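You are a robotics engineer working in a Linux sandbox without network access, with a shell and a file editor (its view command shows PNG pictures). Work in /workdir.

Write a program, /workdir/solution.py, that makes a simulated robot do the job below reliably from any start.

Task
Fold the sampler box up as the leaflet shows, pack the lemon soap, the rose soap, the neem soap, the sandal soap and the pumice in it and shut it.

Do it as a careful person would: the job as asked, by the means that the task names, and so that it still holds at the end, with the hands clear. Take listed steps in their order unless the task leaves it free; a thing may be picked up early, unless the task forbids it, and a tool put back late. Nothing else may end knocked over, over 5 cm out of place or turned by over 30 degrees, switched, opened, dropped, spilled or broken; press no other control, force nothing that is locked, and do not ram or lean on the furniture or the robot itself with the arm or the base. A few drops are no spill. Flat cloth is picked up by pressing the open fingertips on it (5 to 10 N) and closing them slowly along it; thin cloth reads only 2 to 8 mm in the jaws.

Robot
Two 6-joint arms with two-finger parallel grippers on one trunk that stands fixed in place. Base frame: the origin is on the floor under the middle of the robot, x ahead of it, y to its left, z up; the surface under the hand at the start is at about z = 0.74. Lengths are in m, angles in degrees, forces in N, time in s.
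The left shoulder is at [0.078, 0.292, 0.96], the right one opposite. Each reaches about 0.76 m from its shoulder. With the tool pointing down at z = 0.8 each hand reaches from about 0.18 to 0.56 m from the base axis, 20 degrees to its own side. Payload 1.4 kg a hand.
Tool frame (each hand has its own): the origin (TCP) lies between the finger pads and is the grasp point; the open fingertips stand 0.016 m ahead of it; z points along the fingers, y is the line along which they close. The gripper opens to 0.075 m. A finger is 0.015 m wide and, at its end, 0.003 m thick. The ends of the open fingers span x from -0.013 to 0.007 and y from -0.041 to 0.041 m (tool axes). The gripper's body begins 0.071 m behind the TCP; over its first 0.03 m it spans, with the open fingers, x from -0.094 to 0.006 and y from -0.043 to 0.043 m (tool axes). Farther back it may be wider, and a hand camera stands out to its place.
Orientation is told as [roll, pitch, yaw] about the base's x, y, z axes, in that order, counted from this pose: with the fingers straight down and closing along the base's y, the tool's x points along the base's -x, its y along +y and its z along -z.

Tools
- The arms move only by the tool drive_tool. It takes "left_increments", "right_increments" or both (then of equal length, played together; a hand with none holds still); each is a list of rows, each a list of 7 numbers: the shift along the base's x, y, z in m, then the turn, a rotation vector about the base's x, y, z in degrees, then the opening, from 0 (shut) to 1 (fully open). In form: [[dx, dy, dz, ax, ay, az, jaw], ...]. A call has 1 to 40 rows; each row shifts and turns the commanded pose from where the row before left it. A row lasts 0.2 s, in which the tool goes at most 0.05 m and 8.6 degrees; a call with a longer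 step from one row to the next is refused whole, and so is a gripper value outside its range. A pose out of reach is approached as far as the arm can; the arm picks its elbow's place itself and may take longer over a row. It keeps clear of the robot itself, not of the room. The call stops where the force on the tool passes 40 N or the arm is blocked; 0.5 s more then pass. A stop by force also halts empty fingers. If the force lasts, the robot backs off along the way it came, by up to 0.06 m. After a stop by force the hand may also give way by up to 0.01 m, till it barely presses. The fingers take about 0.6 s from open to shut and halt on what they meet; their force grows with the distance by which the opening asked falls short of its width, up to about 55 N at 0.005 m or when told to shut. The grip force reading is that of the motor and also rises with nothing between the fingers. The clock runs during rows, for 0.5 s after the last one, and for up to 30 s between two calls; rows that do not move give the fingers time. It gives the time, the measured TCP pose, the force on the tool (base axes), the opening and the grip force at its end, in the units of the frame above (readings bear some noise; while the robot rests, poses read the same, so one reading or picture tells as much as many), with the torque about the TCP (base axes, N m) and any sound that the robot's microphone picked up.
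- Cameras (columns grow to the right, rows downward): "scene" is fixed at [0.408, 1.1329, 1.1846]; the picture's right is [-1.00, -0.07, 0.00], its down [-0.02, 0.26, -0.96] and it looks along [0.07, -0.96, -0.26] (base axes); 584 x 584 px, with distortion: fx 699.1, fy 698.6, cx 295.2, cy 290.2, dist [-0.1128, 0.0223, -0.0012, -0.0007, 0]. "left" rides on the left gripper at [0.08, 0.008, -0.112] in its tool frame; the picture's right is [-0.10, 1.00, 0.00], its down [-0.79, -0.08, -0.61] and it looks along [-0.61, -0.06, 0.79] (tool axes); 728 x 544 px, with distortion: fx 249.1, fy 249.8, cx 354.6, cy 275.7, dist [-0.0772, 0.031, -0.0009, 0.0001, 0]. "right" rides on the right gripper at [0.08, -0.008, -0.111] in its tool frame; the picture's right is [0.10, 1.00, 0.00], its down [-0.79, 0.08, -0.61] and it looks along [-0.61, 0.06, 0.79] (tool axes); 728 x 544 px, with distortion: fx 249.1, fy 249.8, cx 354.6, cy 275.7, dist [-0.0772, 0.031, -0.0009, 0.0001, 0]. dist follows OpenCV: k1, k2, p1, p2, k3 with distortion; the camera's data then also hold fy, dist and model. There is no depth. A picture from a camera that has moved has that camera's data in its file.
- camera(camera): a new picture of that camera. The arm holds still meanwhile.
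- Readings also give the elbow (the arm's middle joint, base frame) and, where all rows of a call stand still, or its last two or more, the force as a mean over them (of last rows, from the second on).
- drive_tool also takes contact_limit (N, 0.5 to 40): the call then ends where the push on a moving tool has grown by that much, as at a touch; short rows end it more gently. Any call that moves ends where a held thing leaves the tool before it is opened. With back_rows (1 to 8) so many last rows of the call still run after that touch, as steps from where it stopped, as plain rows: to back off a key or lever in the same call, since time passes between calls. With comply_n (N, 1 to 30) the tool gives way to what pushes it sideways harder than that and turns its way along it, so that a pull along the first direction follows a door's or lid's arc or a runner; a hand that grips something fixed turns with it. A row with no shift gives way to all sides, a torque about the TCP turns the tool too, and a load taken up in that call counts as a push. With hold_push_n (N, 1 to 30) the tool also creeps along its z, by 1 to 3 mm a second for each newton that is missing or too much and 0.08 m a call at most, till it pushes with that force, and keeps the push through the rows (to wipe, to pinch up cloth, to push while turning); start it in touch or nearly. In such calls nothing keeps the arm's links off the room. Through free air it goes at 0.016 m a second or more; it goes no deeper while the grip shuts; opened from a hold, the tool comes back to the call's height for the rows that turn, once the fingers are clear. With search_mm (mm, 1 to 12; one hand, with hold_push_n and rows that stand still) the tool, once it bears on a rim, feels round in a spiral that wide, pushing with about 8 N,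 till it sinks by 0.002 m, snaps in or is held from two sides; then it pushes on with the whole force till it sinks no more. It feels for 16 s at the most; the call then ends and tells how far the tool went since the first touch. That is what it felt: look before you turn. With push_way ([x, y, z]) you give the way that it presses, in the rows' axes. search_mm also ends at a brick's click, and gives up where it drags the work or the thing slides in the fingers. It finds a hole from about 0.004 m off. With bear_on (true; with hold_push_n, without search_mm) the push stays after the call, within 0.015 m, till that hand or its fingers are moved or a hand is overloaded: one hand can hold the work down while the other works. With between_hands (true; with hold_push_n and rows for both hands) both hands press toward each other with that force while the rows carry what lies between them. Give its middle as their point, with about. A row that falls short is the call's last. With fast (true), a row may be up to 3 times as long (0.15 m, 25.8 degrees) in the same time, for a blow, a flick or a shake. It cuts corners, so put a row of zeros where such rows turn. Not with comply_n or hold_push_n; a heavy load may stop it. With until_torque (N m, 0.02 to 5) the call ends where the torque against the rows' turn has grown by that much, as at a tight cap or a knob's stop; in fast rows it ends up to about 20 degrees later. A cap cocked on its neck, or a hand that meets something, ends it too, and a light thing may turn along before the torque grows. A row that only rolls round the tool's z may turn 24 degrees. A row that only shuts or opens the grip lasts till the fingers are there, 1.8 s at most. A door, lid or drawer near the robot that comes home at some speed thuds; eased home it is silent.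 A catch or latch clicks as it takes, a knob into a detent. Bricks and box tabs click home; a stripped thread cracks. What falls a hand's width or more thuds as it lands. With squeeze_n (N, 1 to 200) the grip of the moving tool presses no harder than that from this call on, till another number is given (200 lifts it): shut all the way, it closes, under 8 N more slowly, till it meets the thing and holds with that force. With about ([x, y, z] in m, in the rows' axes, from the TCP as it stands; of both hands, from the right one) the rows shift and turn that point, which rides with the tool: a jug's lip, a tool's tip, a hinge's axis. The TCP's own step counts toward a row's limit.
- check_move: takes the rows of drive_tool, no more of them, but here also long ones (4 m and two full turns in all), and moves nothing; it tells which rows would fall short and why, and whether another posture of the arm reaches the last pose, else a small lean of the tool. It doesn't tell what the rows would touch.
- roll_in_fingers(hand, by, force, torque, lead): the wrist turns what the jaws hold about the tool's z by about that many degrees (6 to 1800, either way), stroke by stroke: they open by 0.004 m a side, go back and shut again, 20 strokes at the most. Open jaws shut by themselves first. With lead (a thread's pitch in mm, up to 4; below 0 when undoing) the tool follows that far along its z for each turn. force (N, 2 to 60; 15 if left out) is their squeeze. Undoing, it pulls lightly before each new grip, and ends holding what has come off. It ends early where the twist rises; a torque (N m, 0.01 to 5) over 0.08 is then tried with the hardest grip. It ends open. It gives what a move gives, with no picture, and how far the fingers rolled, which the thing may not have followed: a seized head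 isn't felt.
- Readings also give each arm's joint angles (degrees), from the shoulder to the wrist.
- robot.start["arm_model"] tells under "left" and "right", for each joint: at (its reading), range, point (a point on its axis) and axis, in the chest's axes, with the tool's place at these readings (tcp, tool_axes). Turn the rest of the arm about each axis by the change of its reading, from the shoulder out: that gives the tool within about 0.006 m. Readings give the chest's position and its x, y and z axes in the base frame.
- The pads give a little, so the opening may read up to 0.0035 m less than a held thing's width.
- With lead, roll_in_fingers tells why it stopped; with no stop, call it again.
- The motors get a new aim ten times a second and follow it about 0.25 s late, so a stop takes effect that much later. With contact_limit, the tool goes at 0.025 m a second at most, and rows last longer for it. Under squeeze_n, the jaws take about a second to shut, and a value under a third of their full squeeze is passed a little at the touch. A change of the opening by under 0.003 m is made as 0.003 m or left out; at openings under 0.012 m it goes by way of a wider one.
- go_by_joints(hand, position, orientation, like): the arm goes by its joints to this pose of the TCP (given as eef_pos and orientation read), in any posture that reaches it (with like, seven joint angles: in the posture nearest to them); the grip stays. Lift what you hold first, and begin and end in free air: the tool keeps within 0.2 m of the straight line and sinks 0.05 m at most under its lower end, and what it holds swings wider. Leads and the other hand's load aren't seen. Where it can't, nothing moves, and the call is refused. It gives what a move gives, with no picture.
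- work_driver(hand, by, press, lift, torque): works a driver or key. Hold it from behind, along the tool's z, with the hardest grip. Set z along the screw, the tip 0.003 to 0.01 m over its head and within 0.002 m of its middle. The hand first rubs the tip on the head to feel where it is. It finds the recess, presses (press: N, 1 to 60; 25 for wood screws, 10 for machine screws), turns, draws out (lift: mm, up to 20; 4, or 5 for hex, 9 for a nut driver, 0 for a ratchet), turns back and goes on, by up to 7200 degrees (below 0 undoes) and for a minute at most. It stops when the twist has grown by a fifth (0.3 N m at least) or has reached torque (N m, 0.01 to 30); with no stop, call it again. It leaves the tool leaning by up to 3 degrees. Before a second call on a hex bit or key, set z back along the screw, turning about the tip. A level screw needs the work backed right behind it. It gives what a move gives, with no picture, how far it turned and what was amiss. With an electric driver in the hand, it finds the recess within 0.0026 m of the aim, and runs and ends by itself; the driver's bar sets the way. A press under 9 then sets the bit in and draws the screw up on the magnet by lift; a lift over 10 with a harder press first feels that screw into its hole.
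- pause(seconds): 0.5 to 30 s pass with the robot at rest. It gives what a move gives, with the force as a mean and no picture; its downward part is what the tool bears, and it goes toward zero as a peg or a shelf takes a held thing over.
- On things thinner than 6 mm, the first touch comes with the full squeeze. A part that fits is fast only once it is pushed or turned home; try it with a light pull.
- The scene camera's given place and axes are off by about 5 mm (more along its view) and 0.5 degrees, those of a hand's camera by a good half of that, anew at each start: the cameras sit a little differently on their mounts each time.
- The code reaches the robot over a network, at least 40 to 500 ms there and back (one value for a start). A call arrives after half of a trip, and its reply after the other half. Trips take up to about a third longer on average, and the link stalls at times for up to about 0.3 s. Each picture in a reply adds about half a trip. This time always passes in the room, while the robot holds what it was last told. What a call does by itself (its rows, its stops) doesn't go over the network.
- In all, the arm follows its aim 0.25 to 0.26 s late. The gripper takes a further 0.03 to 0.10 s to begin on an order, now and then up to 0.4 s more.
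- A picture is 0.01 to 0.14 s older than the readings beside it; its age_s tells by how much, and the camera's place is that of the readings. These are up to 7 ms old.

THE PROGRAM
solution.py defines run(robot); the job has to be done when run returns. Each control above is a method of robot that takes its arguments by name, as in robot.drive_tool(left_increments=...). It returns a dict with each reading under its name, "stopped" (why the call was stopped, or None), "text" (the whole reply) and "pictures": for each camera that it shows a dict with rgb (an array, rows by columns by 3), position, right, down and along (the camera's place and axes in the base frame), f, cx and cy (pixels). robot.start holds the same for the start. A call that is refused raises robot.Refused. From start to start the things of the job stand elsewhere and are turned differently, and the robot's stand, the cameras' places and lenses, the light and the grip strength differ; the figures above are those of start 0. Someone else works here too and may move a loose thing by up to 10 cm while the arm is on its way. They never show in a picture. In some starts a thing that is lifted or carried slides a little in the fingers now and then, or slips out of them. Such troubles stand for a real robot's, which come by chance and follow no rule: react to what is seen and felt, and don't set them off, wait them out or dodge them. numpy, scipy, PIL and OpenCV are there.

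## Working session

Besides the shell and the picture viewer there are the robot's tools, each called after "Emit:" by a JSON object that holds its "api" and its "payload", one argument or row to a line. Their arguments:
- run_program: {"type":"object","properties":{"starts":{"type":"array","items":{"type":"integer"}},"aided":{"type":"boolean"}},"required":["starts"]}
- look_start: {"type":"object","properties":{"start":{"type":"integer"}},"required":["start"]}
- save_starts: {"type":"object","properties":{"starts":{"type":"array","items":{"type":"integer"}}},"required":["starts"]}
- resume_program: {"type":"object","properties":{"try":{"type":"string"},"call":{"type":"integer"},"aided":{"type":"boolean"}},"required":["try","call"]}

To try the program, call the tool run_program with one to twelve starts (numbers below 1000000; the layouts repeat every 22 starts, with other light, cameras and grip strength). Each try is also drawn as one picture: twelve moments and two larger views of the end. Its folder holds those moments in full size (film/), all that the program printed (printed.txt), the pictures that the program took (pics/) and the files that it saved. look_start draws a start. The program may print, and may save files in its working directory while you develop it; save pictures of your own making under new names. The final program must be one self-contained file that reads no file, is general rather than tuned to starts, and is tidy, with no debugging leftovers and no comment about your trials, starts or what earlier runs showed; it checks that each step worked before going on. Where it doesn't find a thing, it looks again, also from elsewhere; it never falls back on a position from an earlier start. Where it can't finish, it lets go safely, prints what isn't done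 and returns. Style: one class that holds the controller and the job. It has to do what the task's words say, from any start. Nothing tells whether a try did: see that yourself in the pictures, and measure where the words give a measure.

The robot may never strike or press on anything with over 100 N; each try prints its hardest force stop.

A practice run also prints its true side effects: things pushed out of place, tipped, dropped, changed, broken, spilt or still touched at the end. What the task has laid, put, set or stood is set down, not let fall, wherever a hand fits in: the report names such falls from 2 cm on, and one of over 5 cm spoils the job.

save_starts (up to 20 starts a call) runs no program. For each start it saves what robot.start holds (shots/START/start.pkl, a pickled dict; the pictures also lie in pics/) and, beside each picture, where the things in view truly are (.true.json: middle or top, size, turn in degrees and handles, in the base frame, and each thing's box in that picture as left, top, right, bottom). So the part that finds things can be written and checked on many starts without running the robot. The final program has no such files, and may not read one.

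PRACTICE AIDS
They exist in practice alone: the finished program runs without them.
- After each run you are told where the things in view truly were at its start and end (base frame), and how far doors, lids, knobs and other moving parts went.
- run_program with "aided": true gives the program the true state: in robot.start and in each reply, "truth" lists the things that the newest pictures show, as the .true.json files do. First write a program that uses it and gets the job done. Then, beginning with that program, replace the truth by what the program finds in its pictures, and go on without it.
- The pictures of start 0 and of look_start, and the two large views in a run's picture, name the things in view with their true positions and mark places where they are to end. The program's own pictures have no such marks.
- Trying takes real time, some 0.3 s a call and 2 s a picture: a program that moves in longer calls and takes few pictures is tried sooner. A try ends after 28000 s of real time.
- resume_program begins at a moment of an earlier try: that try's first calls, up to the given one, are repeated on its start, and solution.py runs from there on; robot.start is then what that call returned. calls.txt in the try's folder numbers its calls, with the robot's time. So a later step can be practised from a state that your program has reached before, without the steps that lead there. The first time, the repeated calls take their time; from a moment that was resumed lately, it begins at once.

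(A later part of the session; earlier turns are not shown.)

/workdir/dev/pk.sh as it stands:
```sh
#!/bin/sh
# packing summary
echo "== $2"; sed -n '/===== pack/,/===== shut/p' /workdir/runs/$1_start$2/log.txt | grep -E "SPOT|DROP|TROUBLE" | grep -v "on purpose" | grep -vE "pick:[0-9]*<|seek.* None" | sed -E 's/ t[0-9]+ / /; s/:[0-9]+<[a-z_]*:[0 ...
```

Emit:
{"api": "run_program", "payload": {
  "starts": [300,301,302,303,304,305,306,307],
  "aided": true
}}

```text
start 300: the program ran to its end; ended at 1124 s after 553 calls; force stops 0; side effects: sandal soap was let fall 4 cm into its place; picture: runs/134_start300/film.png
truly, at the start (base frame, m): sampler box middle [0.453, -0.155, 0.741], turned -100.0 degrees; lemon soap middle [0.709, 0.011, 0.749], turned 147.0 degrees; sampler box inside top [0.454, -0.155, 0.743], turned -100.0 degrees; rose soap middle [0.427, -0.352, 0.749], turned 37.0 degrees; neem soap middle [0.569, 0.017, 0.749], turned -59.0 degrees; sandal soap middle [0.524, -0.386, 0.749], turned 147.0 degrees; pumice middle [0.384, 0.109, 0.749], turned 50.0 degrees; sampler box right front ear middle [0.345, -0.244, 0.741], turned to -0.0 degrees (shut 90.0, open 0.0); sampler box right side middle [0.435, -0.259, 0.741], turned to -0.0 degrees (shut 90.0, open 0.0); sampler box front wall middle [0.365, -0.139, 0.741], turned to -0.0 degrees (shut 90.0, open 0.0); sampler box right back ear middle [0.522, -0.274, 0.741], turned to 0.0 degrees (shut 90.0, open 0.0); sampler box wall top middle [0.337, -0.135, 0.741], turned to -0.0 degrees (shut 90.0, open 0.0); sampler box inner wall middle [0.31, -0.13, 0.741], turned to -0.0 degrees (shut 90.0, open 0.0); sampler box back wall middle [0.541, -0.17, 0.741], turned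 to -0.0 degrees (shut 90.0, open 0.0); sampler box right lid wing middle [0.61, -0.279, 0.741], turned to 0.0 degrees (shut 90.0, open 0.0); sampler box left front ear middle [0.382, -0.035, 0.741], turned to -0.0 degrees (shut 90.0, open 0.0)
truly, at the end (base frame, m): sampler box middle [0.355, -0.084, 0.741], turned -85.0 degrees; sampler box left side middle [0.348, -0.003, 0.766], turned to 90.1 degrees (shut 90.0, open 0.0); sampler box left lid wing middle [0.353, -0.01, 0.773], turned to 99.5 degrees (shut 90.0, open 0.0); sampler box right side middle [0.363, -0.165, 0.766], turned to 90.9 degrees (shut 90.0, open 0.0); sampler box right lid wing middle [0.366, -0.158, 0.773], turned to 99.9 degrees (shut 90.0, open 0.0); red tray middle [0.402, -0.58, 0.754], turned -90.0 degrees; sampler box left back ear middle [0.412, -0.025, 0.766], turned to 89.4 degrees (shut 90.0, open 0.0); sampler box wall top middle [0.294, -0.09, 0.791], turned to 81.1 degrees (shut 90.0, open 0.0); sampler box lid flap middle [0.302, -0.089, 0.772], turned to 87.8 degrees (shut 90.0, open 0.0); sampler box front wall middle [0.291, -0.09, 0.766], turned to 89.5 degrees (shut 90.0, open 0.0); sampler box inner wall middle [0.298, -0.09, 0.767], turned to 97.9 degrees (shut 90.0, open 0.0); sampler box lid middle [0.363, -0.084, 0.791], turned to 91.8 degrees (shut 90.0, open 0.0); sampler box back wall middle [0.421, -0.079, 0.766], turned to 87.4 degrees (shut 90.0, open 0.0); bristle head middle [0.565, -0.525, 0.758], turned -90.0 degrees; drain grid middle [0.635, -0.445, 0.748], turned -90.0 degrees; drip dish middle [0.575, -0.63, 0.756], turned -90.0 degrees
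truly, parts that move: sampler box right front ear turns from 90 (shut) to 0 (open) degrees: -0 at the start, -47.3 to 155.6 on the way, 89.6 at the end; sampler box right side turns from 90 (shut) to 0 (open) degrees: -0 at the start, -0 to 151.5 on the way, 90.9 at the end; sampler box front wall turns from 90 (shut) to 0 (open) degrees: -0 at the start, -0 to 90.4 on the way, 89.5 at the end; sampler box right back ear turns from 90 (shut) to 0 (open) degrees: 0 at the start, -47.3 to 155.2 on the way, 89.5 at the end; sampler box wall top turns from 90 (shut) to 0 (open) degrees: -0 at the start, -0 to 97.6 on the way, 81.1 at the end; sampler box inner wall turns from 90 (shut) to 0 (open) degrees: -0 at the start, -0 to 110.7 on the way, 97.9 at the end; sampler box back wall turns from 90 (shut) to 0 (open) degrees: -0 at the start, -0.8 to 90.5 on the way, 87.4 at the end; sampler box right lid wing turns from 90 (shut) to 0 (open) degrees: 0 at the start, 0 to 172 on the way, 99.9 at the end
Trouble while trying to pack the soaps and the pumice: dropped on purpose
Trouble while trying to pack the soaps and the pumice: dropped on purpose
Trouble while trying to pack the soaps and the pumice: dropped on purpose

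start 301: the program ran to its end; ended at 1047 s after 552 calls; force stops 0; side effects: bar pumice was dropped, not set down; pumice was let fall 6 cm into its place; picture: runs/134_start301/film.png
truly, at the start (base frame, m): sampler box middle [0.322, -0.09, 0.741], turned -82.0 degrees; lemon soap middle [0.262, 0.107, 0.749], turned 105.0 degrees; sampler box inside top [0.323, -0.09, 0.743], turned -82.0 degrees; rose soap middle [0.557, -0.259, 0.749], turned -156.0 degrees; neem soap middle [0.21, 0.196, 0.749], turned 178.0 degrees; sandal soap middle [0.425, -0.266, 0.749], turned 31.0 degrees; pumice middle [0.537, 0.097, 0.749], turned -12.0 degrees; sampler box right side middle [0.337, -0.195, 0.741], turned to -0.0 degrees (shut 90.0, open 0.0); sampler box right back ear middle [0.424, -0.183, 0.741], turned to 0.0 degrees (shut 90.0, open 0.0); sampler box back wall middle [0.41, -0.078, 0.741], turned to -0.0 degrees (shut 90.0, open 0.0); sampler box right front ear middle [0.247, -0.208, 0.741], turned to -0.0 degrees (shut 90.0, open 0.0); sampler box front wall middle [0.233, -0.102, 0.741], turned to -0.0 degrees (shut 90.0, open 0.0); sampler box right lid wing middle [0.509, -0.16, 0.741], turned to 0.0 degrees (shut 90.0, open 0.0); sampler box lid middle [0.493, -0.066, 0.741], turned to -0.0 degrees (shut 90.0, open 0.0); sampler box wall top middle [0.206, -0.106, 0.741], turned to -0.0 degrees (shut 90.0, open 0.0); sampler box left side middle [0.307, 0.015, 0.741], turned to -0.0 degrees (shut 90.0, open 0.0)
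truly, at the end (base frame, m): sampler box middle [0.371, -0.064, 0.741], turned -89.0 degrees; red tray middle [0.302, -0.53, 0.754], turned -90.0 degrees; sampler box right side middle [0.373, -0.145, 0.766], turned to 90.7 degrees (shut 90.0, open 0.0); sampler box left side middle [0.37, 0.018, 0.766], turned to 90.0 degrees (shut 90.0, open 0.0); bristle head middle [0.465, -0.475, 0.758], turned -90.0 degrees; sampler box right lid wing middle [0.377, -0.137, 0.773], turned to 99.8 degrees (shut 90.0, open 0.0); sampler box left lid wing middle [0.374, 0.01, 0.773], turned to 99.6 degrees (shut 90.0, open 0.0); drain grid middle [0.535, -0.395, 0.748], turned -90.0 degrees; sampler box wall top middle [0.31, -0.065, 0.791], turned to 83.1 degrees (shut 90.0, open 0.0); sampler box lid flap middle [0.318, -0.064, 0.77], turned to 87.1 degrees (shut 90.0, open 0.0); sampler box front wall middle [0.307, -0.065, 0.766], turned to 89.4 degrees (shut 90.0, open 0.0); sampler box inner wall middle [0.314, -0.065, 0.767], turned to 96.0 degrees (shut 90.0, open 0.0); sampler box lid middle [0.379, -0.063, 0.79], turned to 92.5 degrees (shut 90.0, open 0.0); drip dish middle [0.475, -0.58, 0.756], turned -90.0 degrees; soap chamber middle [0.555, -0.49, 0.759], turned -90.0 degrees; sampler box back wall middle [0.437, -0.063, 0.766], turned to 87.5 degrees (shut 90.0, open 0.0)
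truly, parts that move: sampler box right side turns from 90 (shut) to 0 (open) degrees: -0 at the start, -0 to 156.2 on the way, 90.7 at the end; sampler box right back ear turns from 90 (shut) to 0 (open) degrees: 0 at the start, -60.5 to 154.8 on the way, 89.5 at the end; sampler box back wall turns from 90 (shut) to 0 (open) degrees: -0 at the start, -0.7 to 90.5 on the way, 87.5 at the end; sampler box right front ear turns from 90 (shut) to 0 (open) degrees: -0 at the start, -63.7 to 151.3 on the way, 89.6 at the end; sampler box front wall turns from 90 (shut) to 0 (open) degrees: -0 at the start, -0.2 to 90.5 on the way, 89.4 at the end; sampler box right lid wing turns from 90 (shut) to 0 (open) degrees: 0 at the start, 0 to 172 on the way, 99.8 at the end; sampler box lid turns from 90 (shut) to 0 (open) degrees: -0 at the start, -0.3 to 92.5 on the way, 92.5 at the end; sampler box wall top turns from 90 (shut) to 0 (open) degrees: -0 at the start, -0 to 98.4 on the way, 83.1 at the end
Trouble while trying to make room: stopped in row 2 (left hand): the held thing left the tool; the commanded pose is now the measured one
Trouble while trying to pack the soaps and the pumice: dropped on purpose
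Trouble while trying to pack the soaps and the pumice: stopped in row 8 (left hand): the held thing left the tool; the commanded pose is now the measured one
Trouble while trying to pack the soaps and the pumice: stopped in row 10 (left hand): the held thing left the tool; the commanded pose is now the measured one
Trouble while trying to pack the soaps and the pumice: the fingers missed the pumice
Trouble while trying to pack the soaps and the pumice: dropped on purpose

start 302: the program ran to its end; ended at 2182 s after 1085 calls; force stops 0; side effects: none; picture: runs/134_start302/film.png
truly, at the start (base frame, m): sampler box middle [0.447, -0.135, 0.741], turned -77.0 degrees; lemon soap middle [0.535, 0.078, 0.749], turned -174.0 degrees; sampler box inside top [0.449, -0.134, 0.743], turned -77.0 degrees; rose soap middle [0.383, -0.357, 0.749], turned -8.0 degrees; neem soap middle [0.418, 0.091, 0.749], turned -72.0 degrees; sandal soap middle [0.592, -0.308, 0.749], turned -141.0 degrees; pumice middle [0.297, 0.046, 0.749], turned 86.0 degrees; sampler box right front ear middle [0.383, -0.259, 0.741], turned to -0.0 degrees (shut 90.0, open 0.0); sampler box wall top middle [0.333, -0.161, 0.741], turned to -0.0 degrees (shut 90.0, open 0.0); sampler box front wall middle [0.36, -0.155, 0.741], turned to -0.0 degrees (shut 90.0, open 0.0); sampler box inner wall middle [0.306, -0.168, 0.741], turned to -0.0 degrees (shut 90.0, open 0.0); sampler box right side middle [0.471, -0.238, 0.741], turned to -0.0 degrees (shut 90.0, open 0.0); sampler box left front ear middle [0.335, -0.052, 0.741], turned to -0.0 degrees (shut 90.0, open 0.0); sampler box right back ear middle [0.558, -0.218, 0.741], turned to 0.0 degrees (shut 90.0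, open 0.0); sampler box back wall middle [0.534, -0.114, 0.741], turned to -0.0 degrees (shut 90.0, open 0.0); sampler box left side middle [0.423, -0.031, 0.741], turned to -0.0 degrees (shut 90.0, open 0.0)
truly, at the end (base frame, m): sampler box middle [0.364, -0.065, 0.741], turned -92.0 degrees; lemon soap middle [0.397, -0.022, 0.752], turned 178.0 degrees; sampler box inside top [0.365, -0.066, 0.743], turned -92.0 degrees; rose soap middle [0.396, -0.112, 0.752], turned -2.0 degrees; neem soap middle [0.349, -0.225, 0.757], turned 0.0 degrees; sandal soap middle [0.592, -0.308, 0.749], turned -141.0 degrees; pumice middle [0.338, 0.128, 0.749], turned -179.0 degrees; sampler box right side middle [0.361, -0.147, 0.766], turned to 89.7 degrees (shut 90.0, open 0.0); sampler box left side middle [0.366, 0.016, 0.766], turned to 89.6 degrees (shut 90.0, open 0.0); sampler box left front ear middle [0.304, -0.011, 0.766], turned to 89.6 degrees (shut 90.0, open 0.0); red tray middle [0.352, -0.58, 0.754], turned -90.0 degrees; sampler box right lid wing middle [0.481, -0.143, 0.837], turned to 100.7 degrees (shut 90.0, open 0.0); sampler box right back ear middle [0.424, -0.122, 0.766], turned to 87.8 degrees (shut 90.0, open 0.0); sampler box left back ear middle [0.427, -0.013, 0.766], turned to 88.6 degrees (shut 90.0, open 0.0); sampler box left lid wing middle [0.486, 0.004, 0.837], turned to 100.8 degrees (shut 90.0, open 0.0); sampler box wall top middle [0.302, -0.064, 0.791], turned to 79.8 degrees (shut 90.0, open 0.0)
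truly, parts that move: sampler box right front ear turns from 90 (shut) to 0 (open) degrees: -0 at the start, -64 to 152 on the way, 89.6 at the end; sampler box wall top turns from 90 (shut) to 0 (open) degrees: -0 at the start, -0 to 98 on the way, 79.8 at the end; sampler box front wall turns from 90 (shut) to 0 (open) degrees: -0 at the start, -0 to 90.5 on the way, 89.5 at the end; sampler box inner wall turns from 90 (shut) to 0 (open) degrees: -0 at the start, -0 to 110.7 on the way, 99.2 at the end; sampler box right side turns from 90 (shut) to 0 (open) degrees: -0 at the start, -0 to 156.3 on the way, 89.7 at the end; sampler box left front ear turns from 90 (shut) to 0 (open) degrees: -0 at the start, -40.2 to 149.9 on the way, 89.6 at the end; sampler box right back ear turns from 90 (shut) to 0 (open) degrees: 0 at the start, -58.6 to 152.2 on the way, 87.8 at the end; sampler box back wall turns from 90 (shut) to 0 (open) degrees: -0 at the start, -0.9 to 90.5 on the way, 43.2 at the end
the row's line, as far along as the tool got
Trouble while trying to pack the soaps and the pumice: stopped in row 6 (left hand): the force on the tool changed by as much as was asked; the commanded pose now lies on the row's line, as far along as the tool got
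Trouble while trying to pack the soaps and the pumice: stopped in row 6 (right hand): the force on the tool changed by as much as was asked; the commanded pose now lies on the row's line, as far along as the tool got
Trouble while trying to pack the soaps and the pumice: stopped in row 6 (left hand): the force on the tool changed by as much as was asked; the commanded pose now lies on the row's line, as far along as the tool got
Trouble while trying to pack the soaps and the pumice: stopped in row 6 (right hand): the force on the tool changed by as much as was asked; the commanded pose now lies on the row's line, as far along as the tool got
Trouble while trying to pack the soaps and the pumice: stopped in row 6 (left hand): the force on the tool changed by as much as was asked; the commanded pose now lies on the row's line, as far along as the tool got
Trouble while trying to pack the soaps and the pumice: stopped in row 6 (right hand): the force on the tool changed by as much as was asked; the commanded pose now lies on the row's line, as far along as the tool got
Trouble while trying to pack the soaps and the pumice: stopped in row 6 (left hand): the force on the tool changed by as much as was asked; the commanded pose now lies on the row's line, as far along as the tool got
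Trouble while trying to pack the soaps and the pumice: stopped in row 6 (right hand): the force on the tool changed by as much as was asked; the commanded pose now lies on the row's line, as far along as the tool got
Trouble while trying to pack the soaps and the pumice: stopped in row 6 (left hand): the force on the tool changed by as much as was asked; the commanded pose now lies on the row's line, as far along as the tool got
Trouble while trying to pack the soaps and the pumice: stopped in row 6 (right hand): the force on the tool changed by as much as was asked; the commanded pose now lies on the row's line, as far along as the tool got
Trouble while trying to pack the soaps and the pumice: stopped in row 6 (left hand): the force on the tool changed by as much as was asked; the commanded pose now lies on the row's line, as far along as the tool got
Not done: pack the soaps and the pumice; shut the lid; press the lid home

start 303: the program ran to its end; ended at 3257 s after 1539 calls; force stops 0; side effects: bar lemon was dropped, not set down; lemon soap was let fall 69 cm into its place; picture: runs/134_start303/film.png
truly, at the start (base frame, m): sampler box middle [0.432, 0.033, 0.741], turned -107.0 degrees; lemon soap middle [0.433, 0.296, 0.749], turned 15.0 degrees; sampler box inside top [0.434, 0.033, 0.743], turned -107.0 degrees; rose soap middle [0.403, -0.143, 0.749], turned 98.0 degrees; neem soap middle [0.347, 0.272, 0.749], turned 120.0 degrees; sandal soap middle [0.543, -0.215, 0.749], turned -87.0 degrees; pumice middle [0.63, 0.264, 0.749], turned -3.0 degrees; red tray middle [0.402, -0.43, 0.754], turned -90.0 degrees; drip dish middle [0.575, -0.48, 0.756], turned -90.0 degrees; bristle head middle [0.565, -0.375, 0.758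], turned -90.0 degrees; soap chamber middle [0.655, -0.39, 0.759], turned -90.0 degrees; push cap middle [0.665, -0.475, 0.75], turned -90.0 degrees; drain grid middle [0.635, -0.295, 0.748], turned -90.0 degrees
truly, at the end (base frame, m): sampler box middle [0.364, 0.045, 0.741], turned -89.0 degrees; lemon soap middle [0.215, 0.074, 0.055], turned -94.0 degrees; sampler box inside top [0.366, 0.045, 0.743], turned -89.0 degrees; rose soap middle [0.403, -0.143, 0.749], turned 98.0 degrees; neem soap middle [0.347, 0.272, 0.749], turned 120.0 degrees; sandal soap middle [0.543, -0.215, 0.749], turned -87.0 degrees; pumice middle [0.63, 0.264, 0.749], turned -3.0 degrees; sampler box right side middle [0.365, -0.037, 0.766], turned to 88.9 degrees (shut 90.0, open 0.0); sampler box left side middle [0.363, 0.126, 0.766], turned to 90.5 degrees (shut 90.0, open 0.0); red tray middle [0.402, -0.43, 0.754], turned -90.0 degrees; sampler box right back ear middle [0.426, -0.009, 0.766], turned to 91.3 degrees (shut 90.0, open 0.0); sampler box right lid wing middle [0.485, -0.027, 0.837], turned to 100.7 degrees (shut 90.0, open 0.0); sampler box wall top middle [0.303, 0.044, 0.791], turned to 81.9 degrees (shut 90.0, open 0.0); sampler box left lid wing middle [0.483, 0.12, 0.837], turned to 100.6 degrees (shut 90.0, open 0.0); sampler box left back ear middle [0.425, 0.1, 0.766], turned to 89.8 degrees (shut 90.0, open 0.0); sampler box front wall middle [0.299, 0.044, 0.766], turned to 89.5 degrees (shut 90.0, open 0.0)
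truly, parts that move: sampler box left front ear turns from 90 (shut) to 0 (open) degrees: -0 at the start, -50.5 to 151.1 on the way, 89.6 at the end; sampler box inner wall turns from 90 (shut) to 0 (open) degrees: 0 at the start, 0 to 108.1 on the way, 97.2 at the end; sampler box wall top turns from 90 (shut) to 0 (open) degrees: -0 at the start, -0 to 97.9 on the way, 81.9 at the end; sampler box left side turns from 90 (shut) to 0 (open) degrees: -0 at the start, -0 to 152.4 on the way, 90.5 at the end; sampler box front wall turns from 90 (shut) to 0 (open) degrees: -0 at the start, -0.1 to 90.1 on the way, 89.5 at the end; sampler box right side turns from 90 (shut) to 0 (open) degrees: -0 at the start, -0 to 152.9 on the way, 88.9 at the end; sampler box right front ear turns from 90 (shut) to 0 (open) degrees: -0 at the start, -52.4 to 151.7 on the way, 89.6 at the end; sampler box right back ear turns from 90 (shut) to 0 (open) degrees: 0 at the start, -52.4 to 155.8 on the way, 91.3 at the end
 and the pumice: the lemon soap is not to be seen
Trouble while trying to pack the soaps and the pumice: the lemon soap is not to be seen
Trouble while trying to pack the soaps and the pumice: the lemon soap is not to be seen
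Trouble while trying to pack the soaps and the pumice: the lemon soap is not to be seen
Trouble while trying to pack the soaps and the pumice: the lemon soap is not to be seen
Trouble while trying to pack the soaps and the pumice: the lemon soap is not to be seen
Trouble while trying to pack the soaps and the pumice: the lemon soap is not to be seen
Trouble while trying to pack the soaps and the pumice: the lemon soap is not to be seen
Trouble while trying to pack the soaps and the pumice: the lemon soap is not to be seen
Trouble while trying to pack the soaps and the pumice: the lemon soap is not to be seen
Trouble while trying to pack the soaps and the pumice: the lemon soap is not to be seen
Trouble while trying to pack the soaps and the pumice: the lemon soap is not to be seen
Trouble while trying to pack the soaps and the pumice: the lemon soap is not to be seen
Trouble while trying to pack the soaps and the pumice: the lemon soap is not to be seen
Trouble while trying to pack the soaps and the pumice: the lemon soap is not to be seen
Trouble while trying to pack the soaps and the pumice: the lemon soap is not to be seen
Trouble while trying to pack the soaps and the pumice: the lemon soap is not to be seen
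Trouble while trying to pack the soaps and the pumice: the lemon soap is not to be seen
Trouble while trying to pack the soaps and the pumice: the lemon soap is not to be seen
Trouble while trying to pack the soaps and the pumice: the lemon soap is not to be seen
Trouble while trying to pack the soaps and the pumice: the lemon soap is not to be seen
Trouble while trying to pack the soaps and the pumice: the lemon soap is not to be seen
Trouble while trying to pack the soaps and the pumice: the lemon soap is not to be seen
Trouble while trying to pack the soaps and the pumice: the lemon soap is not to be seen
Trouble while trying to pack the soaps and the pumice: the lemon soap is not to be seen
Trouble while trying to pack the soaps and the pumice: the lemon soap is not to be seen
Trouble while trying to pack the soaps and the pumice: the lemon soap is not to be seen
Trouble while trying to pack the soaps and the pumice: the lemon soap is not to be seen
Not done: pack the soaps and the pumice; shut the lid; press the lid home

start 304: the program ran to its end; ended at 1086 s after 569 calls; force stops 0; side effects: none; picture: runs/134_start304/film.png
truly, at the start (base frame, m): sampler box middle [0.294, -0.065, 0.741], turned -106.0 degrees; lemon soap middle [0.54, 0.086, 0.749], turned -39.0 degrees; sampler box inside top [0.296, -0.065, 0.743], turned -106.0 degrees; rose soap middle [0.567, -0.248, 0.749], turned 110.0 degrees; neem soap middle [0.333, 0.188, 0.749], turned -40.0 degrees; sandal soap middle [0.249, -0.272, 0.749], turned -139.0 degrees; pumice middle [0.524, 0.184, 0.749], turned 78.0 degrees; sampler box right back ear middle [0.351, -0.191, 0.741], turned to 0.0 degrees (shut 90.0, open 0.0); sampler box back wall middle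 [0.38, -0.089, 0.741], turned to -0.0 degrees (shut 90.0, open 0.0); sampler box right side middle [0.266, -0.167, 0.741], turned to -0.0 degrees (shut 90.0, open 0.0); sampler box right lid wing middle [0.439, -0.204, 0.741], turned to 0.0 degrees (shut 90.0, open 0.0); sampler box lid middle [0.461, -0.111, 0.741], turned to -0.0 degrees (shut 90.0, open 0.0); sampler box left back ear middle [0.408, 0.013, 0.741], turned to 0.0 degrees (shut 90.0, open 0.0); sampler box right front ear middle [0.179, -0.143, 0.741], turned to -0.0 degrees (shut 90.0, open 0.0); sampler box lid flap middle [0.538, -0.133, 0.741], turned to 0.0 degrees (shut 90.0, open 0.0); sampler box front wall middle [0.208, -0.041, 0.741], turned to -0.0 degrees (shut 90.0, open 0.0)
truly, at the end (base frame, m): sampler box middle [0.351, -0.065, 0.741], turned -88.0 degrees; red tray middle [0.302, -0.53, 0.754], turned -90.0 degrees; bristle head middle [0.465, -0.475, 0.758], turned -90.0 degrees; sampler box left side middle [0.348, 0.016, 0.766], turned to 90.0 degrees (shut 90.0, open 0.0); sampler box right side middle [0.354, -0.146, 0.766], turned to 90.2 degrees (shut 90.0, open 0.0); sampler box left lid wing middle [0.352, 0.009, 0.774], turned to 99.5 degrees (shut 90.0, open 0.0); sampler box right lid wing middle [0.357, -0.139, 0.774], turned to 100.1 degrees (shut 90.0, open 0.0); drain grid middle [0.535, -0.395, 0.748], turned -90.0 degrees; sampler box wall top middle [0.289, -0.067, 0.791], turned to 81.9 degrees (shut 90.0, open 0.0); sampler box lid flap middle [0.297, -0.067, 0.773], turned to 88.1 degrees (shut 90.0, open 0.0); sampler box inner wall middle [0.293, -0.067, 0.767], turned to 97.1 degrees (shut 90.0, open 0.0); sampler box front wall middle [0.286, -0.067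, 0.766], turned to 89.5 degrees (shut 90.0, open 0.0); sampler box lid middle [0.358, -0.065, 0.792], turned to 91.4 degrees (shut 90.0, open 0.0); drip dish middle [0.475, -0.58, 0.756], turned -90.0 degrees; soap chamber middle [0.555, -0.49, 0.759], turned -90.0 degrees; sampler box back wall middle [0.416, -0.063, 0.766], turned to 87.4 degrees (shut 90.0, open 0.0)
truly, parts that move: sampler box right back ear turns from 90 (shut) to 0 (open) degrees: 0 at the start, -59.6 to 156.1 on the way, 89.4 at the end; sampler box back wall turns from 90 (shut) to 0 (open) degrees: -0 at the start, -1.3 to 90.5 on the way, 87.4 at the end; sampler box right side turns from 90 (shut) to 0 (open) degrees: -0 at the start, -0 to 156.6 on the way, 90.2 at the end; sampler box right lid wing turns from 90 (shut) to 0 (open) degrees: 0 at the start, 0 to 172 on the way, 100.1 at the end; sampler box lid turns from 90 (shut) to 0 (open) degrees: -0 at the start, -0 to 91.4 on the way, 91.4 at the end; sampler box left back ear turns from 90 (shut) to 0 (open) degrees: 0 at the start, -58.3 to 155.8 on the way, 89.4 at the end; sampler box right front ear turns from 90 (shut) to 0 (open) degrees: -0 at the start, -65 to 153.4 on the way, 89.6 at the end; sampler box lid flap turns from 90 (shut) to 0 (open) degrees: 0 at the start, -0.1 to 103.2 on the way, 88.1 at the end
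Trouble while trying to pack the soaps and the pumice: dropped on purpose
Trouble while trying to pack the soaps and the pumice: dropped on purpose
Trouble while trying to pack the soaps and the pumice: dropped on purpose

start 305: the program ran to its end; ended at 1132 s after 621 calls; force stops 0; side effects: lemon soap was let fall 5 cm into its place; sandal soap was let fall 3 cm into its place; picture: runs/134_start305/film.png
truly, at the start (base frame, m): sampler box middle [0.396, 0.035, 0.741], turned -104.0 degrees; lemon soap middle [0.502, 0.334, 0.749], turned 13.0 degrees; sampler box inside top [0.398, 0.035, 0.743], turned -104.0 degrees; rose soap middle [0.383, -0.178, 0.749], turned -13.0 degrees; neem soap middle [0.607, 0.293, 0.749], turned -144.0 degrees; sandal soap middle [0.485, -0.22, 0.749], turned -87.0 degrees; pumice middle [0.376, 0.251, 0.749], turned -39.0 degrees; sampler box right front ear middle [0.282, -0.045, 0.741], turned to -0.0 degrees (shut 90.0, open 0.0); sampler box right side middle [0.37, -0.068, 0.741], turned to -0.0 degrees (shut 90.0, open 0.0); sampler box front wall middle [0.31, 0.057, 0.741], turned to -0.0 degrees (shut 90.0, open 0.0); sampler box wall top middle [0.283, 0.064, 0.741], turned to -0.0 degrees (shut 90.0, open 0.0); sampler box inner wall middle [0.256, 0.071, 0.741], turned to -0.0 degrees (shut 90.0, open 0.0); sampler box right back ear middle [0.456, -0.09, 0.741], turned to 0.0 degrees (shut 90.0, open 0.0); sampler box back wall middle [0.483, 0.013, 0.741], turned to -0.0 degrees (shut 90.0, open 0.0); sampler box left front ear middle [0.335, 0.16, 0.741], turned to -0.0 degrees (shut 90.0, open 0.0); sampler box left side middle [0.423, 0.138, 0.741], turned to -0.0 degrees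 (shut 90.0, open 0.0)
truly, at the end (base frame, m): sampler box middle [0.374, 0.039, 0.741], turned -91.0 degrees; lemon soap middle [0.397, 0.082, 0.752], turned -1.0 degrees; sampler box inside top [0.375, 0.039, 0.743], turned -91.0 degrees; rose soap middle [0.399, -0.004, 0.752], turned -1.0 degrees; neem soap middle [0.403, 0.04, 0.752], turned 179.0 degrees; sandal soap middle [0.348, -0.016, 0.761], turned 13.0 degrees; pumice middle [0.35, 0.071, 0.752], turned -91.0 degrees; red tray middle [0.352, -0.38, 0.754], turned -90.0 degrees; sampler box right side middle [0.373, -0.042, 0.766], turned to 90.0 degrees (shut 90.0, open 0.0); sampler box left side middle [0.375, 0.121, 0.766], turned to 90.4 degrees (shut 90.0, open 0.0); bristle head middle [0.515, -0.325, 0.758], turned -90.0 degrees; sampler box right lid wing middle [0.492, -0.036, 0.837], turned to 100.6 degrees (shut 90.0, open 0.0); sampler box right back ear middle [0.434, -0.016, 0.766], turned to 90.4 degrees (shut 90.0, open 0.0); sampler box wall top middle [0.312, 0.04, 0.791], turned to 85.2 degrees (shut 90.0, open 0.0); sampler box left back ear middle [0.435, 0.092, 0.766], turned to 90.9 degrees (shut 90.0, open 0.0); sampler box left lid wing middle [0.494, 0.111, 0.837], turned to 100.5 degrees (shut 90.0, open 0.0)
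truly, parts that move: sampler box right front ear turns from 90 (shut) to 0 (open) degrees: -0 at the start, -60.6 to 152.2 on the way, 89.6 at the end; sampler box right side turns from 90 (shut) to 0 (open) degrees: -0 at the start, -0 to 155.3 on the way, 90 at the end; sampler box front wall turns from 90 (shut) to 0 (open) degrees: -0 at the start, -0 to 90.5 on the way, 89.4 at the end; sampler box wall top turns from 90 (shut) to 0 (open) degrees: -0 at the start, -0 to 97.8 on the way, 85.2 at the end; sampler box inner wall turns from 90 (shut) to 0 (open) degrees: -0 at the start, -0 to 110.6 on the way, 93.9 at the end; sampler box right back ear turns from 90 (shut) to 0 (open) degrees: 0 at the start, -57.9 to 154.4 on the way, 90.4 at the end; sampler box back wall turns from 90 (shut) to 0 (open) degrees: -0 at the start, -0.7 to 90.5 on the way, 43 at the end; sampler box left front ear turns from 90 (shut) to 0 (open) degrees: -0 at the start, -54.7 to 151.7 on the way, 89.6 at the end
ile trying to pack the soaps and the pumice: the sandal soap is out of reach
Trouble while trying to pack the soaps and the pumice: the sandal soap is out of reach
Trouble while trying to pack the soaps and the pumice: the sandal soap is out of reach
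Trouble while trying to pack the soaps and the pumice: the sandal soap is out of reach
Trouble while trying to pack the soaps and the pumice: the sandal soap is out of reach
Trouble while trying to pack the soaps and the pumice: the sandal soap is out of reach
Trouble while trying to pack the soaps and the pumice: the sandal soap is out of reach
Trouble while trying to pack the soaps and the pumice: the sandal soap is out of reach
Trouble while trying to pack the soaps and the pumice: the sandal soap is out of reach
Trouble while trying to pack the soaps and the pumice: the sandal soap is out of reach
Trouble while trying to pack the soaps and the pumice: the sandal soap is out of reach
Trouble while trying to pack the soaps and the pumice: the sandal soap is out of reach
Trouble while trying to pack the soaps and the pumice: the sandal soap is out of reach
Trouble while trying to pack the soaps and the pumice: the sandal soap is out of reach
Trouble while trying to pack the soaps and the pumice: the sandal soap is out of reach
Trouble while trying to pack the soaps and the pumice: the sandal soap is out of reach
Trouble while trying to pack the soaps and the pumice: the sandal soap is out of reach
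Trouble while trying to pack the soaps and the pumice: the sandal soap is out of reach
Trouble while trying to pack the soaps and the pumice: the sandal soap is out of reach
Trouble while trying to pack the soaps and the pumice: the sandal soap is out of reach
Trouble while trying to pack the soaps and the pumice: the sandal soap is out of reach
Trouble while trying to pack the soaps and the pumice: the sandal soap is out of reach
Trouble while trying to pack the soaps and the pumice: the sandal soap is out of reach
Trouble while trying to pack the soaps and the pumice: the sandal soap is out of reach
Trouble while trying to pack the soaps and the pumice: the sandal soap is out of reach
Trouble while trying to pack the soaps and the pumice: the sandal soap is out of reach
Trouble while trying to pack the soaps and the pumice: the sandal soap is out of reach
Trouble while trying to pack the soaps and the pumice: the sandal soap is out of reach
Not done: pack the soaps and the pumice; shut the lid; press the lid home

start 306: the program ran to its end; ended at 2419 s after 1030 calls; force stops 0; side effects: rose soap was let fall 4 cm into its place; picture: runs/134_start306/film.png
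truly, at the start (base frame, m): sampler box middle [0.349, -0.086, 0.741], turned -91.0 degrees; lemon soap middle [0.315, 0.197, 0.749], turned 10.0 degrees; sampler box inside top [0.35, -0.086, 0.743], turned -91.0 degrees; rose soap middle [0.394, -0.285, 0.749], turned 177.0 degrees; neem soap middle [0.589, 0.128, 0.749], turned 51.0 degrees; sandal soap middle [0.283, -0.295, 0.749], turned -59.0 degrees; pumice middle [0.36, 0.101, 0.749], turned -167.0 degrees; sampler box left side middle [0.35, 0.021, 0.741], turned to -0.0 degrees (shut 90.0, open 0.0); sampler box left front ear middle [0.26, 0.022, 0.741], turned to -0.0 degrees (shut 90.0, open 0.0); sampler box right front ear middle [0.257, -0.19, 0.741], turned to -0.0 degrees (shut 90.0, open 0.0); sampler box front wall middle [0.259, -0.084, 0.741], turned to -0.0 degrees (shut 90.0, open 0.0); sampler box left back ear middle [0.439, 0.019, 0.741], turned to 0.0 degrees (shut 90.0, open 0.0); sampler box right side middle [0.347, -0.192, 0.741], turned to -0.0 degrees (shut 90.0, open 0.0); sampler box wall top middle [0.232, -0.084, 0.741], turned to -0.0 degrees (shut 90.0, open 0.0); sampler box inner wall middle [0.204, -0.083, 0.741], turned to 0.0 degrees (shut 90.0, open 0.0); sampler box right back ear middle [0.436, -0.193, 0.741], turned to 0.0 degrees (shut 90.0, open 0.0)
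truly, at the end (base frame, m): sampler box middle [0.367, -0.061, 0.741], turned -90.0 degrees; lemon soap middle [0.337, -0.082, 0.761], turned -62.0 degrees; sampler box inside top [0.368, -0.061, 0.743], turned -90.0 degrees; rose soap middle [0.393, -0.097, 0.752], turned -142.0 degrees; neem soap middle [0.341, -0.028, 0.752], turned 87.0 degrees; sandal soap middle [0.389, -0.017, 0.752], turned 0.0 degrees; pumice middle [0.398, -0.051, 0.752], turned 180.0 degrees; red tray middle [0.302, -0.53, 0.754], turned -90.0 degrees; bristle head middle [0.465, -0.475, 0.758], turned -90.0 degrees; sampler box left side middle [0.367, 0.021, 0.766], turned to 90.0 degrees (shut 90.0, open 0.0); sampler box right side middle [0.366, -0.142, 0.766], turned to 90.6 degrees (shut 90.0, open 0.0); drain grid middle [0.535, -0.395, 0.748], turned -90.0 degrees; sampler box wall top middle [0.305, -0.06, 0.791], turned to 81.2 degrees (shut 90.0, open 0.0); sampler box left back ear middle [0.428, -0.007, 0.766], turned to 89.3 degrees (shut 90.0, open 0.0); sampler box right lid wing middle [0.487, -0.135, 0.836], turned to 100.5 degrees (shut 90.0, open 0.0); sampler box left lid wing middle [0.489, 0.012, 0.836], turned to 100.8 degrees (shut 90.0, open 0.0)
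truly, parts that move: sampler box left side turns from 90 (shut) to 0 (open) degrees: -0 at the start, -0 to 155.7 on the way, 90 at the end; sampler box left front ear turns from 90 (shut) to 0 (open) degrees: -0 at the start, -62.2 to 153 on the way, 89.6 at the end; sampler box right front ear turns from 90 (shut) to 0 (open) degrees: -0 at the start, -62.9 to 152.2 on the way, 89.6 at the end; sampler box front wall turns from 90 (shut) to 0 (open) degrees: -0 at the start, -0 to 90.5 on the way, 89.5 at the end; sampler box left back ear turns from 90 (shut) to 0 (open) degrees: 0 at the start, -58.9 to 154 on the way, 89.3 at the end; sampler box right side turns from 90 (shut) to 0 (open) degrees: -0 at the start, -0 to 155.9 on the way, 90.6 at the end; sampler box wall top turns from 90 (shut) to 0 (open) degrees: -0 at the start, -0 to 97.2 on the way, 81.2 at the end; sampler box inner wall turns from 90 (shut) to 0 (open) degrees: 0 at the start, 0 to 111 on the way, 97.8 at the end
Trouble while trying to pack the soaps and the pumice: dropped on purpose
Trouble while trying to pack the soaps and the pumice: dropped on purpose
Trouble while trying to pack the soaps and the pumice: stopped in row 4 (right hand): the force on the tool changed by as much as was asked; the commanded pose now lies on the row's line, as far along as the tool got
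Trouble while trying to pack the soaps and the pumice: dropped on purpose
Not done: pack the soaps and the pumice; shut the lid; press the lid home

start 307: the program ran to its end; ended at 1086 s after 572 calls; force stops 0; side effects: bar lemon was dropped, not set down; lemon soap was let fall 6 cm into its place; picture: runs/134_start307/film.png
truly, at the start (base frame, m): sampler box middle [0.466, -0.124, 0.741], turned -121.0 degrees; lemon soap middle [0.419, 0.082, 0.749], turned 40.0 degrees; sampler box inside top [0.467, -0.125, 0.743], turned -121.0 degrees; rose soap middle [0.522, -0.41, 0.749], turned 44.0 degrees; neem soap middle [0.542, 0.071, 0.749], turned 70.0 degrees; sandal soap middle [0.424, -0.34, 0.749], turned -32.0 degrees; pumice middle [0.62, 0.054, 0.749], turned 37.0 degrees; sampler box right side middle [0.411, -0.215, 0.741], turned to -0.0 degrees (shut 90.0, open 0.0); sampler box right front ear middle [0.334, -0.168, 0.741], turned to -0.0 degrees (shut 90.0, open 0.0); sampler box right back ear middle [0.487, -0.261, 0.741], turned to 0.0 degrees (shut 90.0, open 0.0); sampler box front wall middle [0.389, -0.078, 0.741], turned to -0.0 degrees (shut 90.0, open 0.0); sampler box wall top middle [0.366, -0.063, 0.741], turned to -0.0 degrees (shut 90.0, open 0.0); sampler box back wall middle [0.542, -0.17, 0.741], turned to -0.0 degrees (shut 90.0, open 0.0); sampler box right lid wing middle [0.567, -0.297, 0.741], turned to 0.0 degrees (shut 90.0, open 0.0); sampler box inner wall middle [0.342, -0.049, 0.741], turned to -0.0 degrees (shut 90.0, open 0.0); sampler box lid middle [0.614, -0.214, 0.741], turned to -0.0 degrees (shut 90.0, open 0.0)
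truly, at the end (base frame, m): sampler box middle [0.402, -0.036, 0.741], turned -89.0 degrees; sampler box left side middle [0.401, 0.045, 0.766], turned to 89.8 degrees (shut 90.0, open 0.0); sampler box right side middle [0.403, -0.117, 0.766], turned to 91.2 degrees (shut 90.0, open 0.0); sampler box left lid wing middle [0.405, 0.038, 0.774], turned to 97.2 degrees (shut 90.0, open 0.0); sampler box right lid wing middle [0.407, -0.11, 0.774], turned to 100.0 degrees (shut 90.0, open 0.0); sampler box wall top middle [0.341, -0.037, 0.791], turned to 80.4 degrees (shut 90.0, open 0.0); sampler box lid flap middle [0.349, -0.037, 0.773], turned to 88.0 degrees (shut 90.0, open 0.0); sampler box front wall middle [0.337, -0.037, 0.766], turned to 89.5 degrees (shut 90.0, open 0.0); sampler box inner wall middle [0.344, -0.037, 0.767], turned to 98.6 degrees (shut 90.0, open 0.0); sampler box lid middle [0.409, -0.036, 0.792], turned to 91.5 degrees (shut 90.0, open 0.0); red tray middle [0.452, -0.58, 0.754], turned -90.0 degrees; sampler box back wall middle [0.468, -0.035, 0.766], turned to 87.4 degrees (shut 90.0, open 0.0); bristle head middle [0.615, -0.525, 0.758], turned -90.0 degrees; drain grid middle [0.685, -0.445, 0.748], turned -90.0 degrees
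truly, parts that move: sampler box right side turns from 90 (shut) to 0 (open) degrees: -0 at the start, -0 to 154.5 on the way, 91.2 at the end; sampler box right front ear turns from 90 (shut) to 0 (open) degrees: -0 at the start, -57.9 to 152 on the way, 89.6 at the end; sampler box right back ear turns from 90 (shut) to 0 (open) degrees: 0 at the start, -57.8 to 155.2 on the way, 89.5 at the end; sampler box front wall turns from 90 (shut) to 0 (open) degrees: -0 at the start, -0.1 to 90.2 on the way, 89.5 at the end; sampler box wall top turns from 90 (shut) to 0 (open) degrees: -0 at the start, -0 to 97.5 on the way, 80.4 at the end; sampler box back wall turns from 90 (shut) to 0 (open) degrees: -0 at the start, -0.6 to 90.5 on the way, 87.4 at the end; sampler box right lid wing turns from 90 (shut) to 0 (open) degrees: 0 at the start, 0 to 172 on the way, 100 at the end; sampler box inner wall turns from 90 (shut) to 0 (open) degrees: -0 at the start, -0 to 110 on the way, 98.6 at the end
Trouble while trying to pack the soaps and the pumice: the fingers missed the lemon soap
Trouble while trying to pack the soaps and the pumice: dropped on purpose
Trouble while trying to pack the soaps and the pumice: dropped on purpose
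Trouble while trying to pack the soaps and the pumice: dropped on purpose
```

```bash
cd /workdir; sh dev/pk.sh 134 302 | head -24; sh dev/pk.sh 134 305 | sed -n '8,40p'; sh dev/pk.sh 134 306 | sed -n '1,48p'
```

```text
== 302
#356 DROP lemon [-61 -52 76]
#361 seek lemon m0.80 [-114 -34 9] -17 true [-66 -50 74] -10 t1 
#363 to_pack lemon m0.98 [-115 -36 9] -21 true [-66 -50 74] -10 t1 
#375 put lemon m0.98 [-26 -158 9] -61 true [-24 -156 9] -60 t180 
#388 put lemon m0.95 [33 44 12] -3 true [29 44 12] -2 t180 (25, 43)
#402 put rose m0.75 [34 -46 12] -3 true [32 -46 12] -2 t0 (25, -43)
#412 DROP neem [-22 68 76]
#417 seek neem m0.76 [-18 129 9] 14 true [-26 41 30] -13 t117 
#420 to_pack neem None true [-26 41 30] -13 t117 
#423 seek neem m0.92 [-12 21 12] -28 true [-26 41 30] -13 t117 
#426 to_pack neem m0.92 [-28 42 20] -3 [52 18 34] true [-26 41 30] -13 t117 
#442 put neem m0.91 [27 -2 29] 86 [18 34 52] true [30 -3 20] -2 t90 
#445 to_pack neem m0.94 [27 -3 29] 87 [18 34 52] true [30 -3 20] -2 t90 
#451 TROUBLE ("stopped in row 6 (right hand): the force on the tool changed by as much as was asked; the comma
#456 to_pack neem m0.92 [27 -3 29] 86 [18 34 52] true [30 -3 20] -2 t90 
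#463 TROUBLE ("stopped in row 6 (left hand): the force on the tool changed by as much as was asked; the comman
#469 to_pack neem m0.93 [28 -3 29] 86 [18 34 52] true [30 -3 20] -2 t90 
#475 TROUBLE ("stopped in row 6 (right hand): the force on the tool changed by as much as was asked; the comma
#480 to_pack neem m0.93 [26 -3 29] 86 [18 34 52] true [29 -3 20] -2 t90 
#487 TROUBLE ("stopped in row 6 (left hand): the force on the tool changed by as much as was asked; the comman
#493 to_pack neem m0.94 [26 -3 29] 85 [18 34 52] true [28 -3 20] -2 t90 
#502 nudge rose m0.80 [35 -47 12] -3 true [34 -46 12] -2 t0 (25, -43)
#505 to_pack neem m0.94 [27 -3 29] 87 [18 34 52] true [28 -3 20] -2 t90 
#377 seek sandal m0.89 [437 -585 9] 54 true [-25 -55 21] 13 t22 
#390 put pumice m0.86 [-24 31 12] 88 true [-25 32 12] 89 t0 (-27, 33)
#403 put neem m0.76 [33 1 12] -2 true [29 2 12] -1 t0 (25, 0)
#403 TROUBLE ('the sandal is out of reach') 
#407 TROUBLE ('the sandal is out of reach') 
#411 TROUBLE ('the sandal is out of reach') 
#415 TROUBLE ('the sandal is out of reach') 
#419 TROUBLE ('the sandal is out of reach') 
#423 TROUBLE ('the sandal is out of reach') 
#427 TROUBLE ('the sandal is out of reach') 
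#431 TROUBLE ('the sandal is out of reach') 
#435 TROUBLE ('the sandal is out of reach') 
#439 TROUBLE ('the sandal is out of reach') 
#443 TROUBLE ('the sandal is out of reach') 
#447 TROUBLE ('the sandal is out of reach') 
#451 TROUBLE ('the sandal is out of reach') 
#455 TROUBLE ('the sandal is out of reach') 
#459 TROUBLE ('the sandal is out of reach') 
#463 TROUBLE ('the sandal is out of reach') 
#467 TROUBLE ('the sandal is out of reach') 
#471 TROUBLE ('the sandal is out of reach') 
#475 TROUBLE ('the sandal is out of reach') 
#479 TROUBLE ('the sandal is out of reach') 
#483 TROUBLE ('the sandal is out of reach') 
#487 TROUBLE ('the sandal is out of reach') 
#491 TROUBLE ('the sandal is out of reach') 
#495 TROUBLE ('the sandal is out of reach') 
#499 TROUBLE ('the sandal is out of reach') 
#503 TROUBLE ('the sandal is out of reach') 
#507 TROUBLE ('the sandal is out of reach') 
#511 TROUBLE ('the sandal is out of reach') 
#515 TROUBLE ('the sandal is out of reach') 
#519 TROUBLE ('the sandal is out of reach') 
== 306
#322 DROP rose [16 -43 76]
#329 seek rose m0.60 [16 -45 12] 6 true [15 -42 12] 5 t0 
#332 to_pack rose m0.81 [17 -43 12] 5 true [15 -42 12] 5 t0 
#334 slide_soap rose m0.72 [17 -41 12] 7 true [15 -42 12] 5 t0 
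#340 slide_soap rose m0.71 [18 -41 12] 7 true [16 -43 12] 5 t0 
#353 to_pack rose m0.65 [52 -4 24] -3 [56 41 42] true [15 -42 12] 5 t0 
#362 nudge rose m0.77 [18 -43 12] 6 true [15 -42 12] 5 t0 
#365 to_pack rose m0.82 [17 -43 12] 6 true [15 -42 12] 5 t0 
#367 slide_soap rose m0.72 [17 -41 12] 7 true [15 -42 12] 5 t0 
#373 slide_soap rose m0.71 [18 -41 12] 8 true [16 -43 12] 5 t0 
#386 to_pack rose m0.63 [53 -0 23] -1 [56 41 41] true [15 -42 12] 6 t0 (25, 0)
#399 put sandal m0.85 [24 43 12] -1 true [22 44 12] 0 t0 (25, 43)
#407 nudge rose m0.75 [18 -42 12] 5 true [15 -42 12] 6 t0 (25, -43)
#416 DROP lemon [-46 3 76]
#421 seek lemon m0.92 [-22 86 17] -80 [52 18 34] true [-21 6 29] 0 t90 
#424 to_pack lemon None true [-21 6 29] 0 t90 
#425 seek lemon m0.92 [-21 80 17] -84 [52 18 34] true [-21 6 29] 0 t90 
#427 to_pack lemon m0.88 [-18 -1 29] 45 [18 34 52] true [-21 6 29] 0 t90 
#434 TROUBLE ("stopped in row 4 (right hand): the force on the tool changed by as much as was asked; the comma
#440 to_pack lemon m0.96 [-20 3 29] 6 [18 34 52] true [-22 4 29] 0 t90 
#454 put lemon m0.97 [76 248 26] 4 [18 34 52] true [77 246 26] 1 t90 
#467 put pumice m0.78 [28 -2 12] 0 true [25 -1 12] 0 t0 (25, 0)
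#480 put neem m0.76 [-25 33 12] 89 true [-26 34 12] 89 t0 (-27, 33)
#482 slide_soap lemon m0.95 [76 250 26] -6 [18 34 52] true [77 246 26] 1 t90 
#488 slide_soap lemon m0.95 [75 249 26] -11 [18 34 52] true [77 246 26] 1 t90 
#490 slide_soap lemon m0.97 [75 247 26] 4 [18 34 52] true [77 246 26] 1 t90 
#496 slide_soap lemon m0.92 [47 246 9] -1 true [49 246 9] -1 t0 
#504 DROP lemon [9 21 76]
#509 seek lemon m0.84 [11 88 9] -60 true [11 23 30] -69 t0 
#512 to_pack lemon m0.80 [22 6 12] -73 true [11 23 30] -69 t0 
#520 nudge pumice m0.80 [35 0 12] -13 true [33 1 12] -13 t0 (25, 0)
#528 nudge pumice m0.79 [35 -0 12] -12 true [33 1 12] -13 t0 (25, 0)
#537 nudge pumice m0.74 [34 11 12] 2 true [31 10 12] 0 t0 (25, 0)
#539 to_pack lemon m0.93 [-31 -20 29] -64 [56 38 37] true [-30 -21 21] -62 t18 
#548 nudge pumice m0.80 [34 9 12] 1 true [31 10 12] 0 t0 (25, 0)
#551 to_pack lemon m0.92 [-32 -21 30] -63 [56 37 37] true [-30 -21 21] -62 t18 
#560 nudge pumice m0.81 [34 10 12] 1 true [31 10 12] 0 t0 (25, 0)
#563 to_pack lemon m0.93 [-32 -21 29] -64 [56 38 37] true [-30 -21 21] -62 t18 
#572 nudge pumice m0.81 [33 9 12] 1 true [31 10 12] 0 t0 (25, 0)
#575 to_pack lemon m0.93 [-32 -21 29] -63 [56 38 37] true [-30 -21 21] -62 t18 
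#584 nudge pumice m0.80 [34 10 12] 1 true [31 10 12] 0 t0 (25, 0)
#587 to_pack lemon m0.93 [-32 -21 29] -64 [56 38 38] true [-30 -21 21] -62 t18 
#596 nudge pumice m0.81 [33 9 12] 1 true [31 10 12] 0 t0 (25, 0)
#599 to_pack lemon m0.92 [-32 -21 28] -64 [56 38 36] true [-30 -21 21] -62 t18 
#608 nudge pumice m0.80 [34 10 12] 1 true [31 10 12] 0 t0 (25, 0)
#611 to_pack lemon m0.93 [-32 -21 29] -63 [56 37 36] true [-30 -21 21] -62 t18 
#620 nudge pumice m0.81 [34 10 12] 1 true [31 10 12] 0 t0 (25, 0)
```

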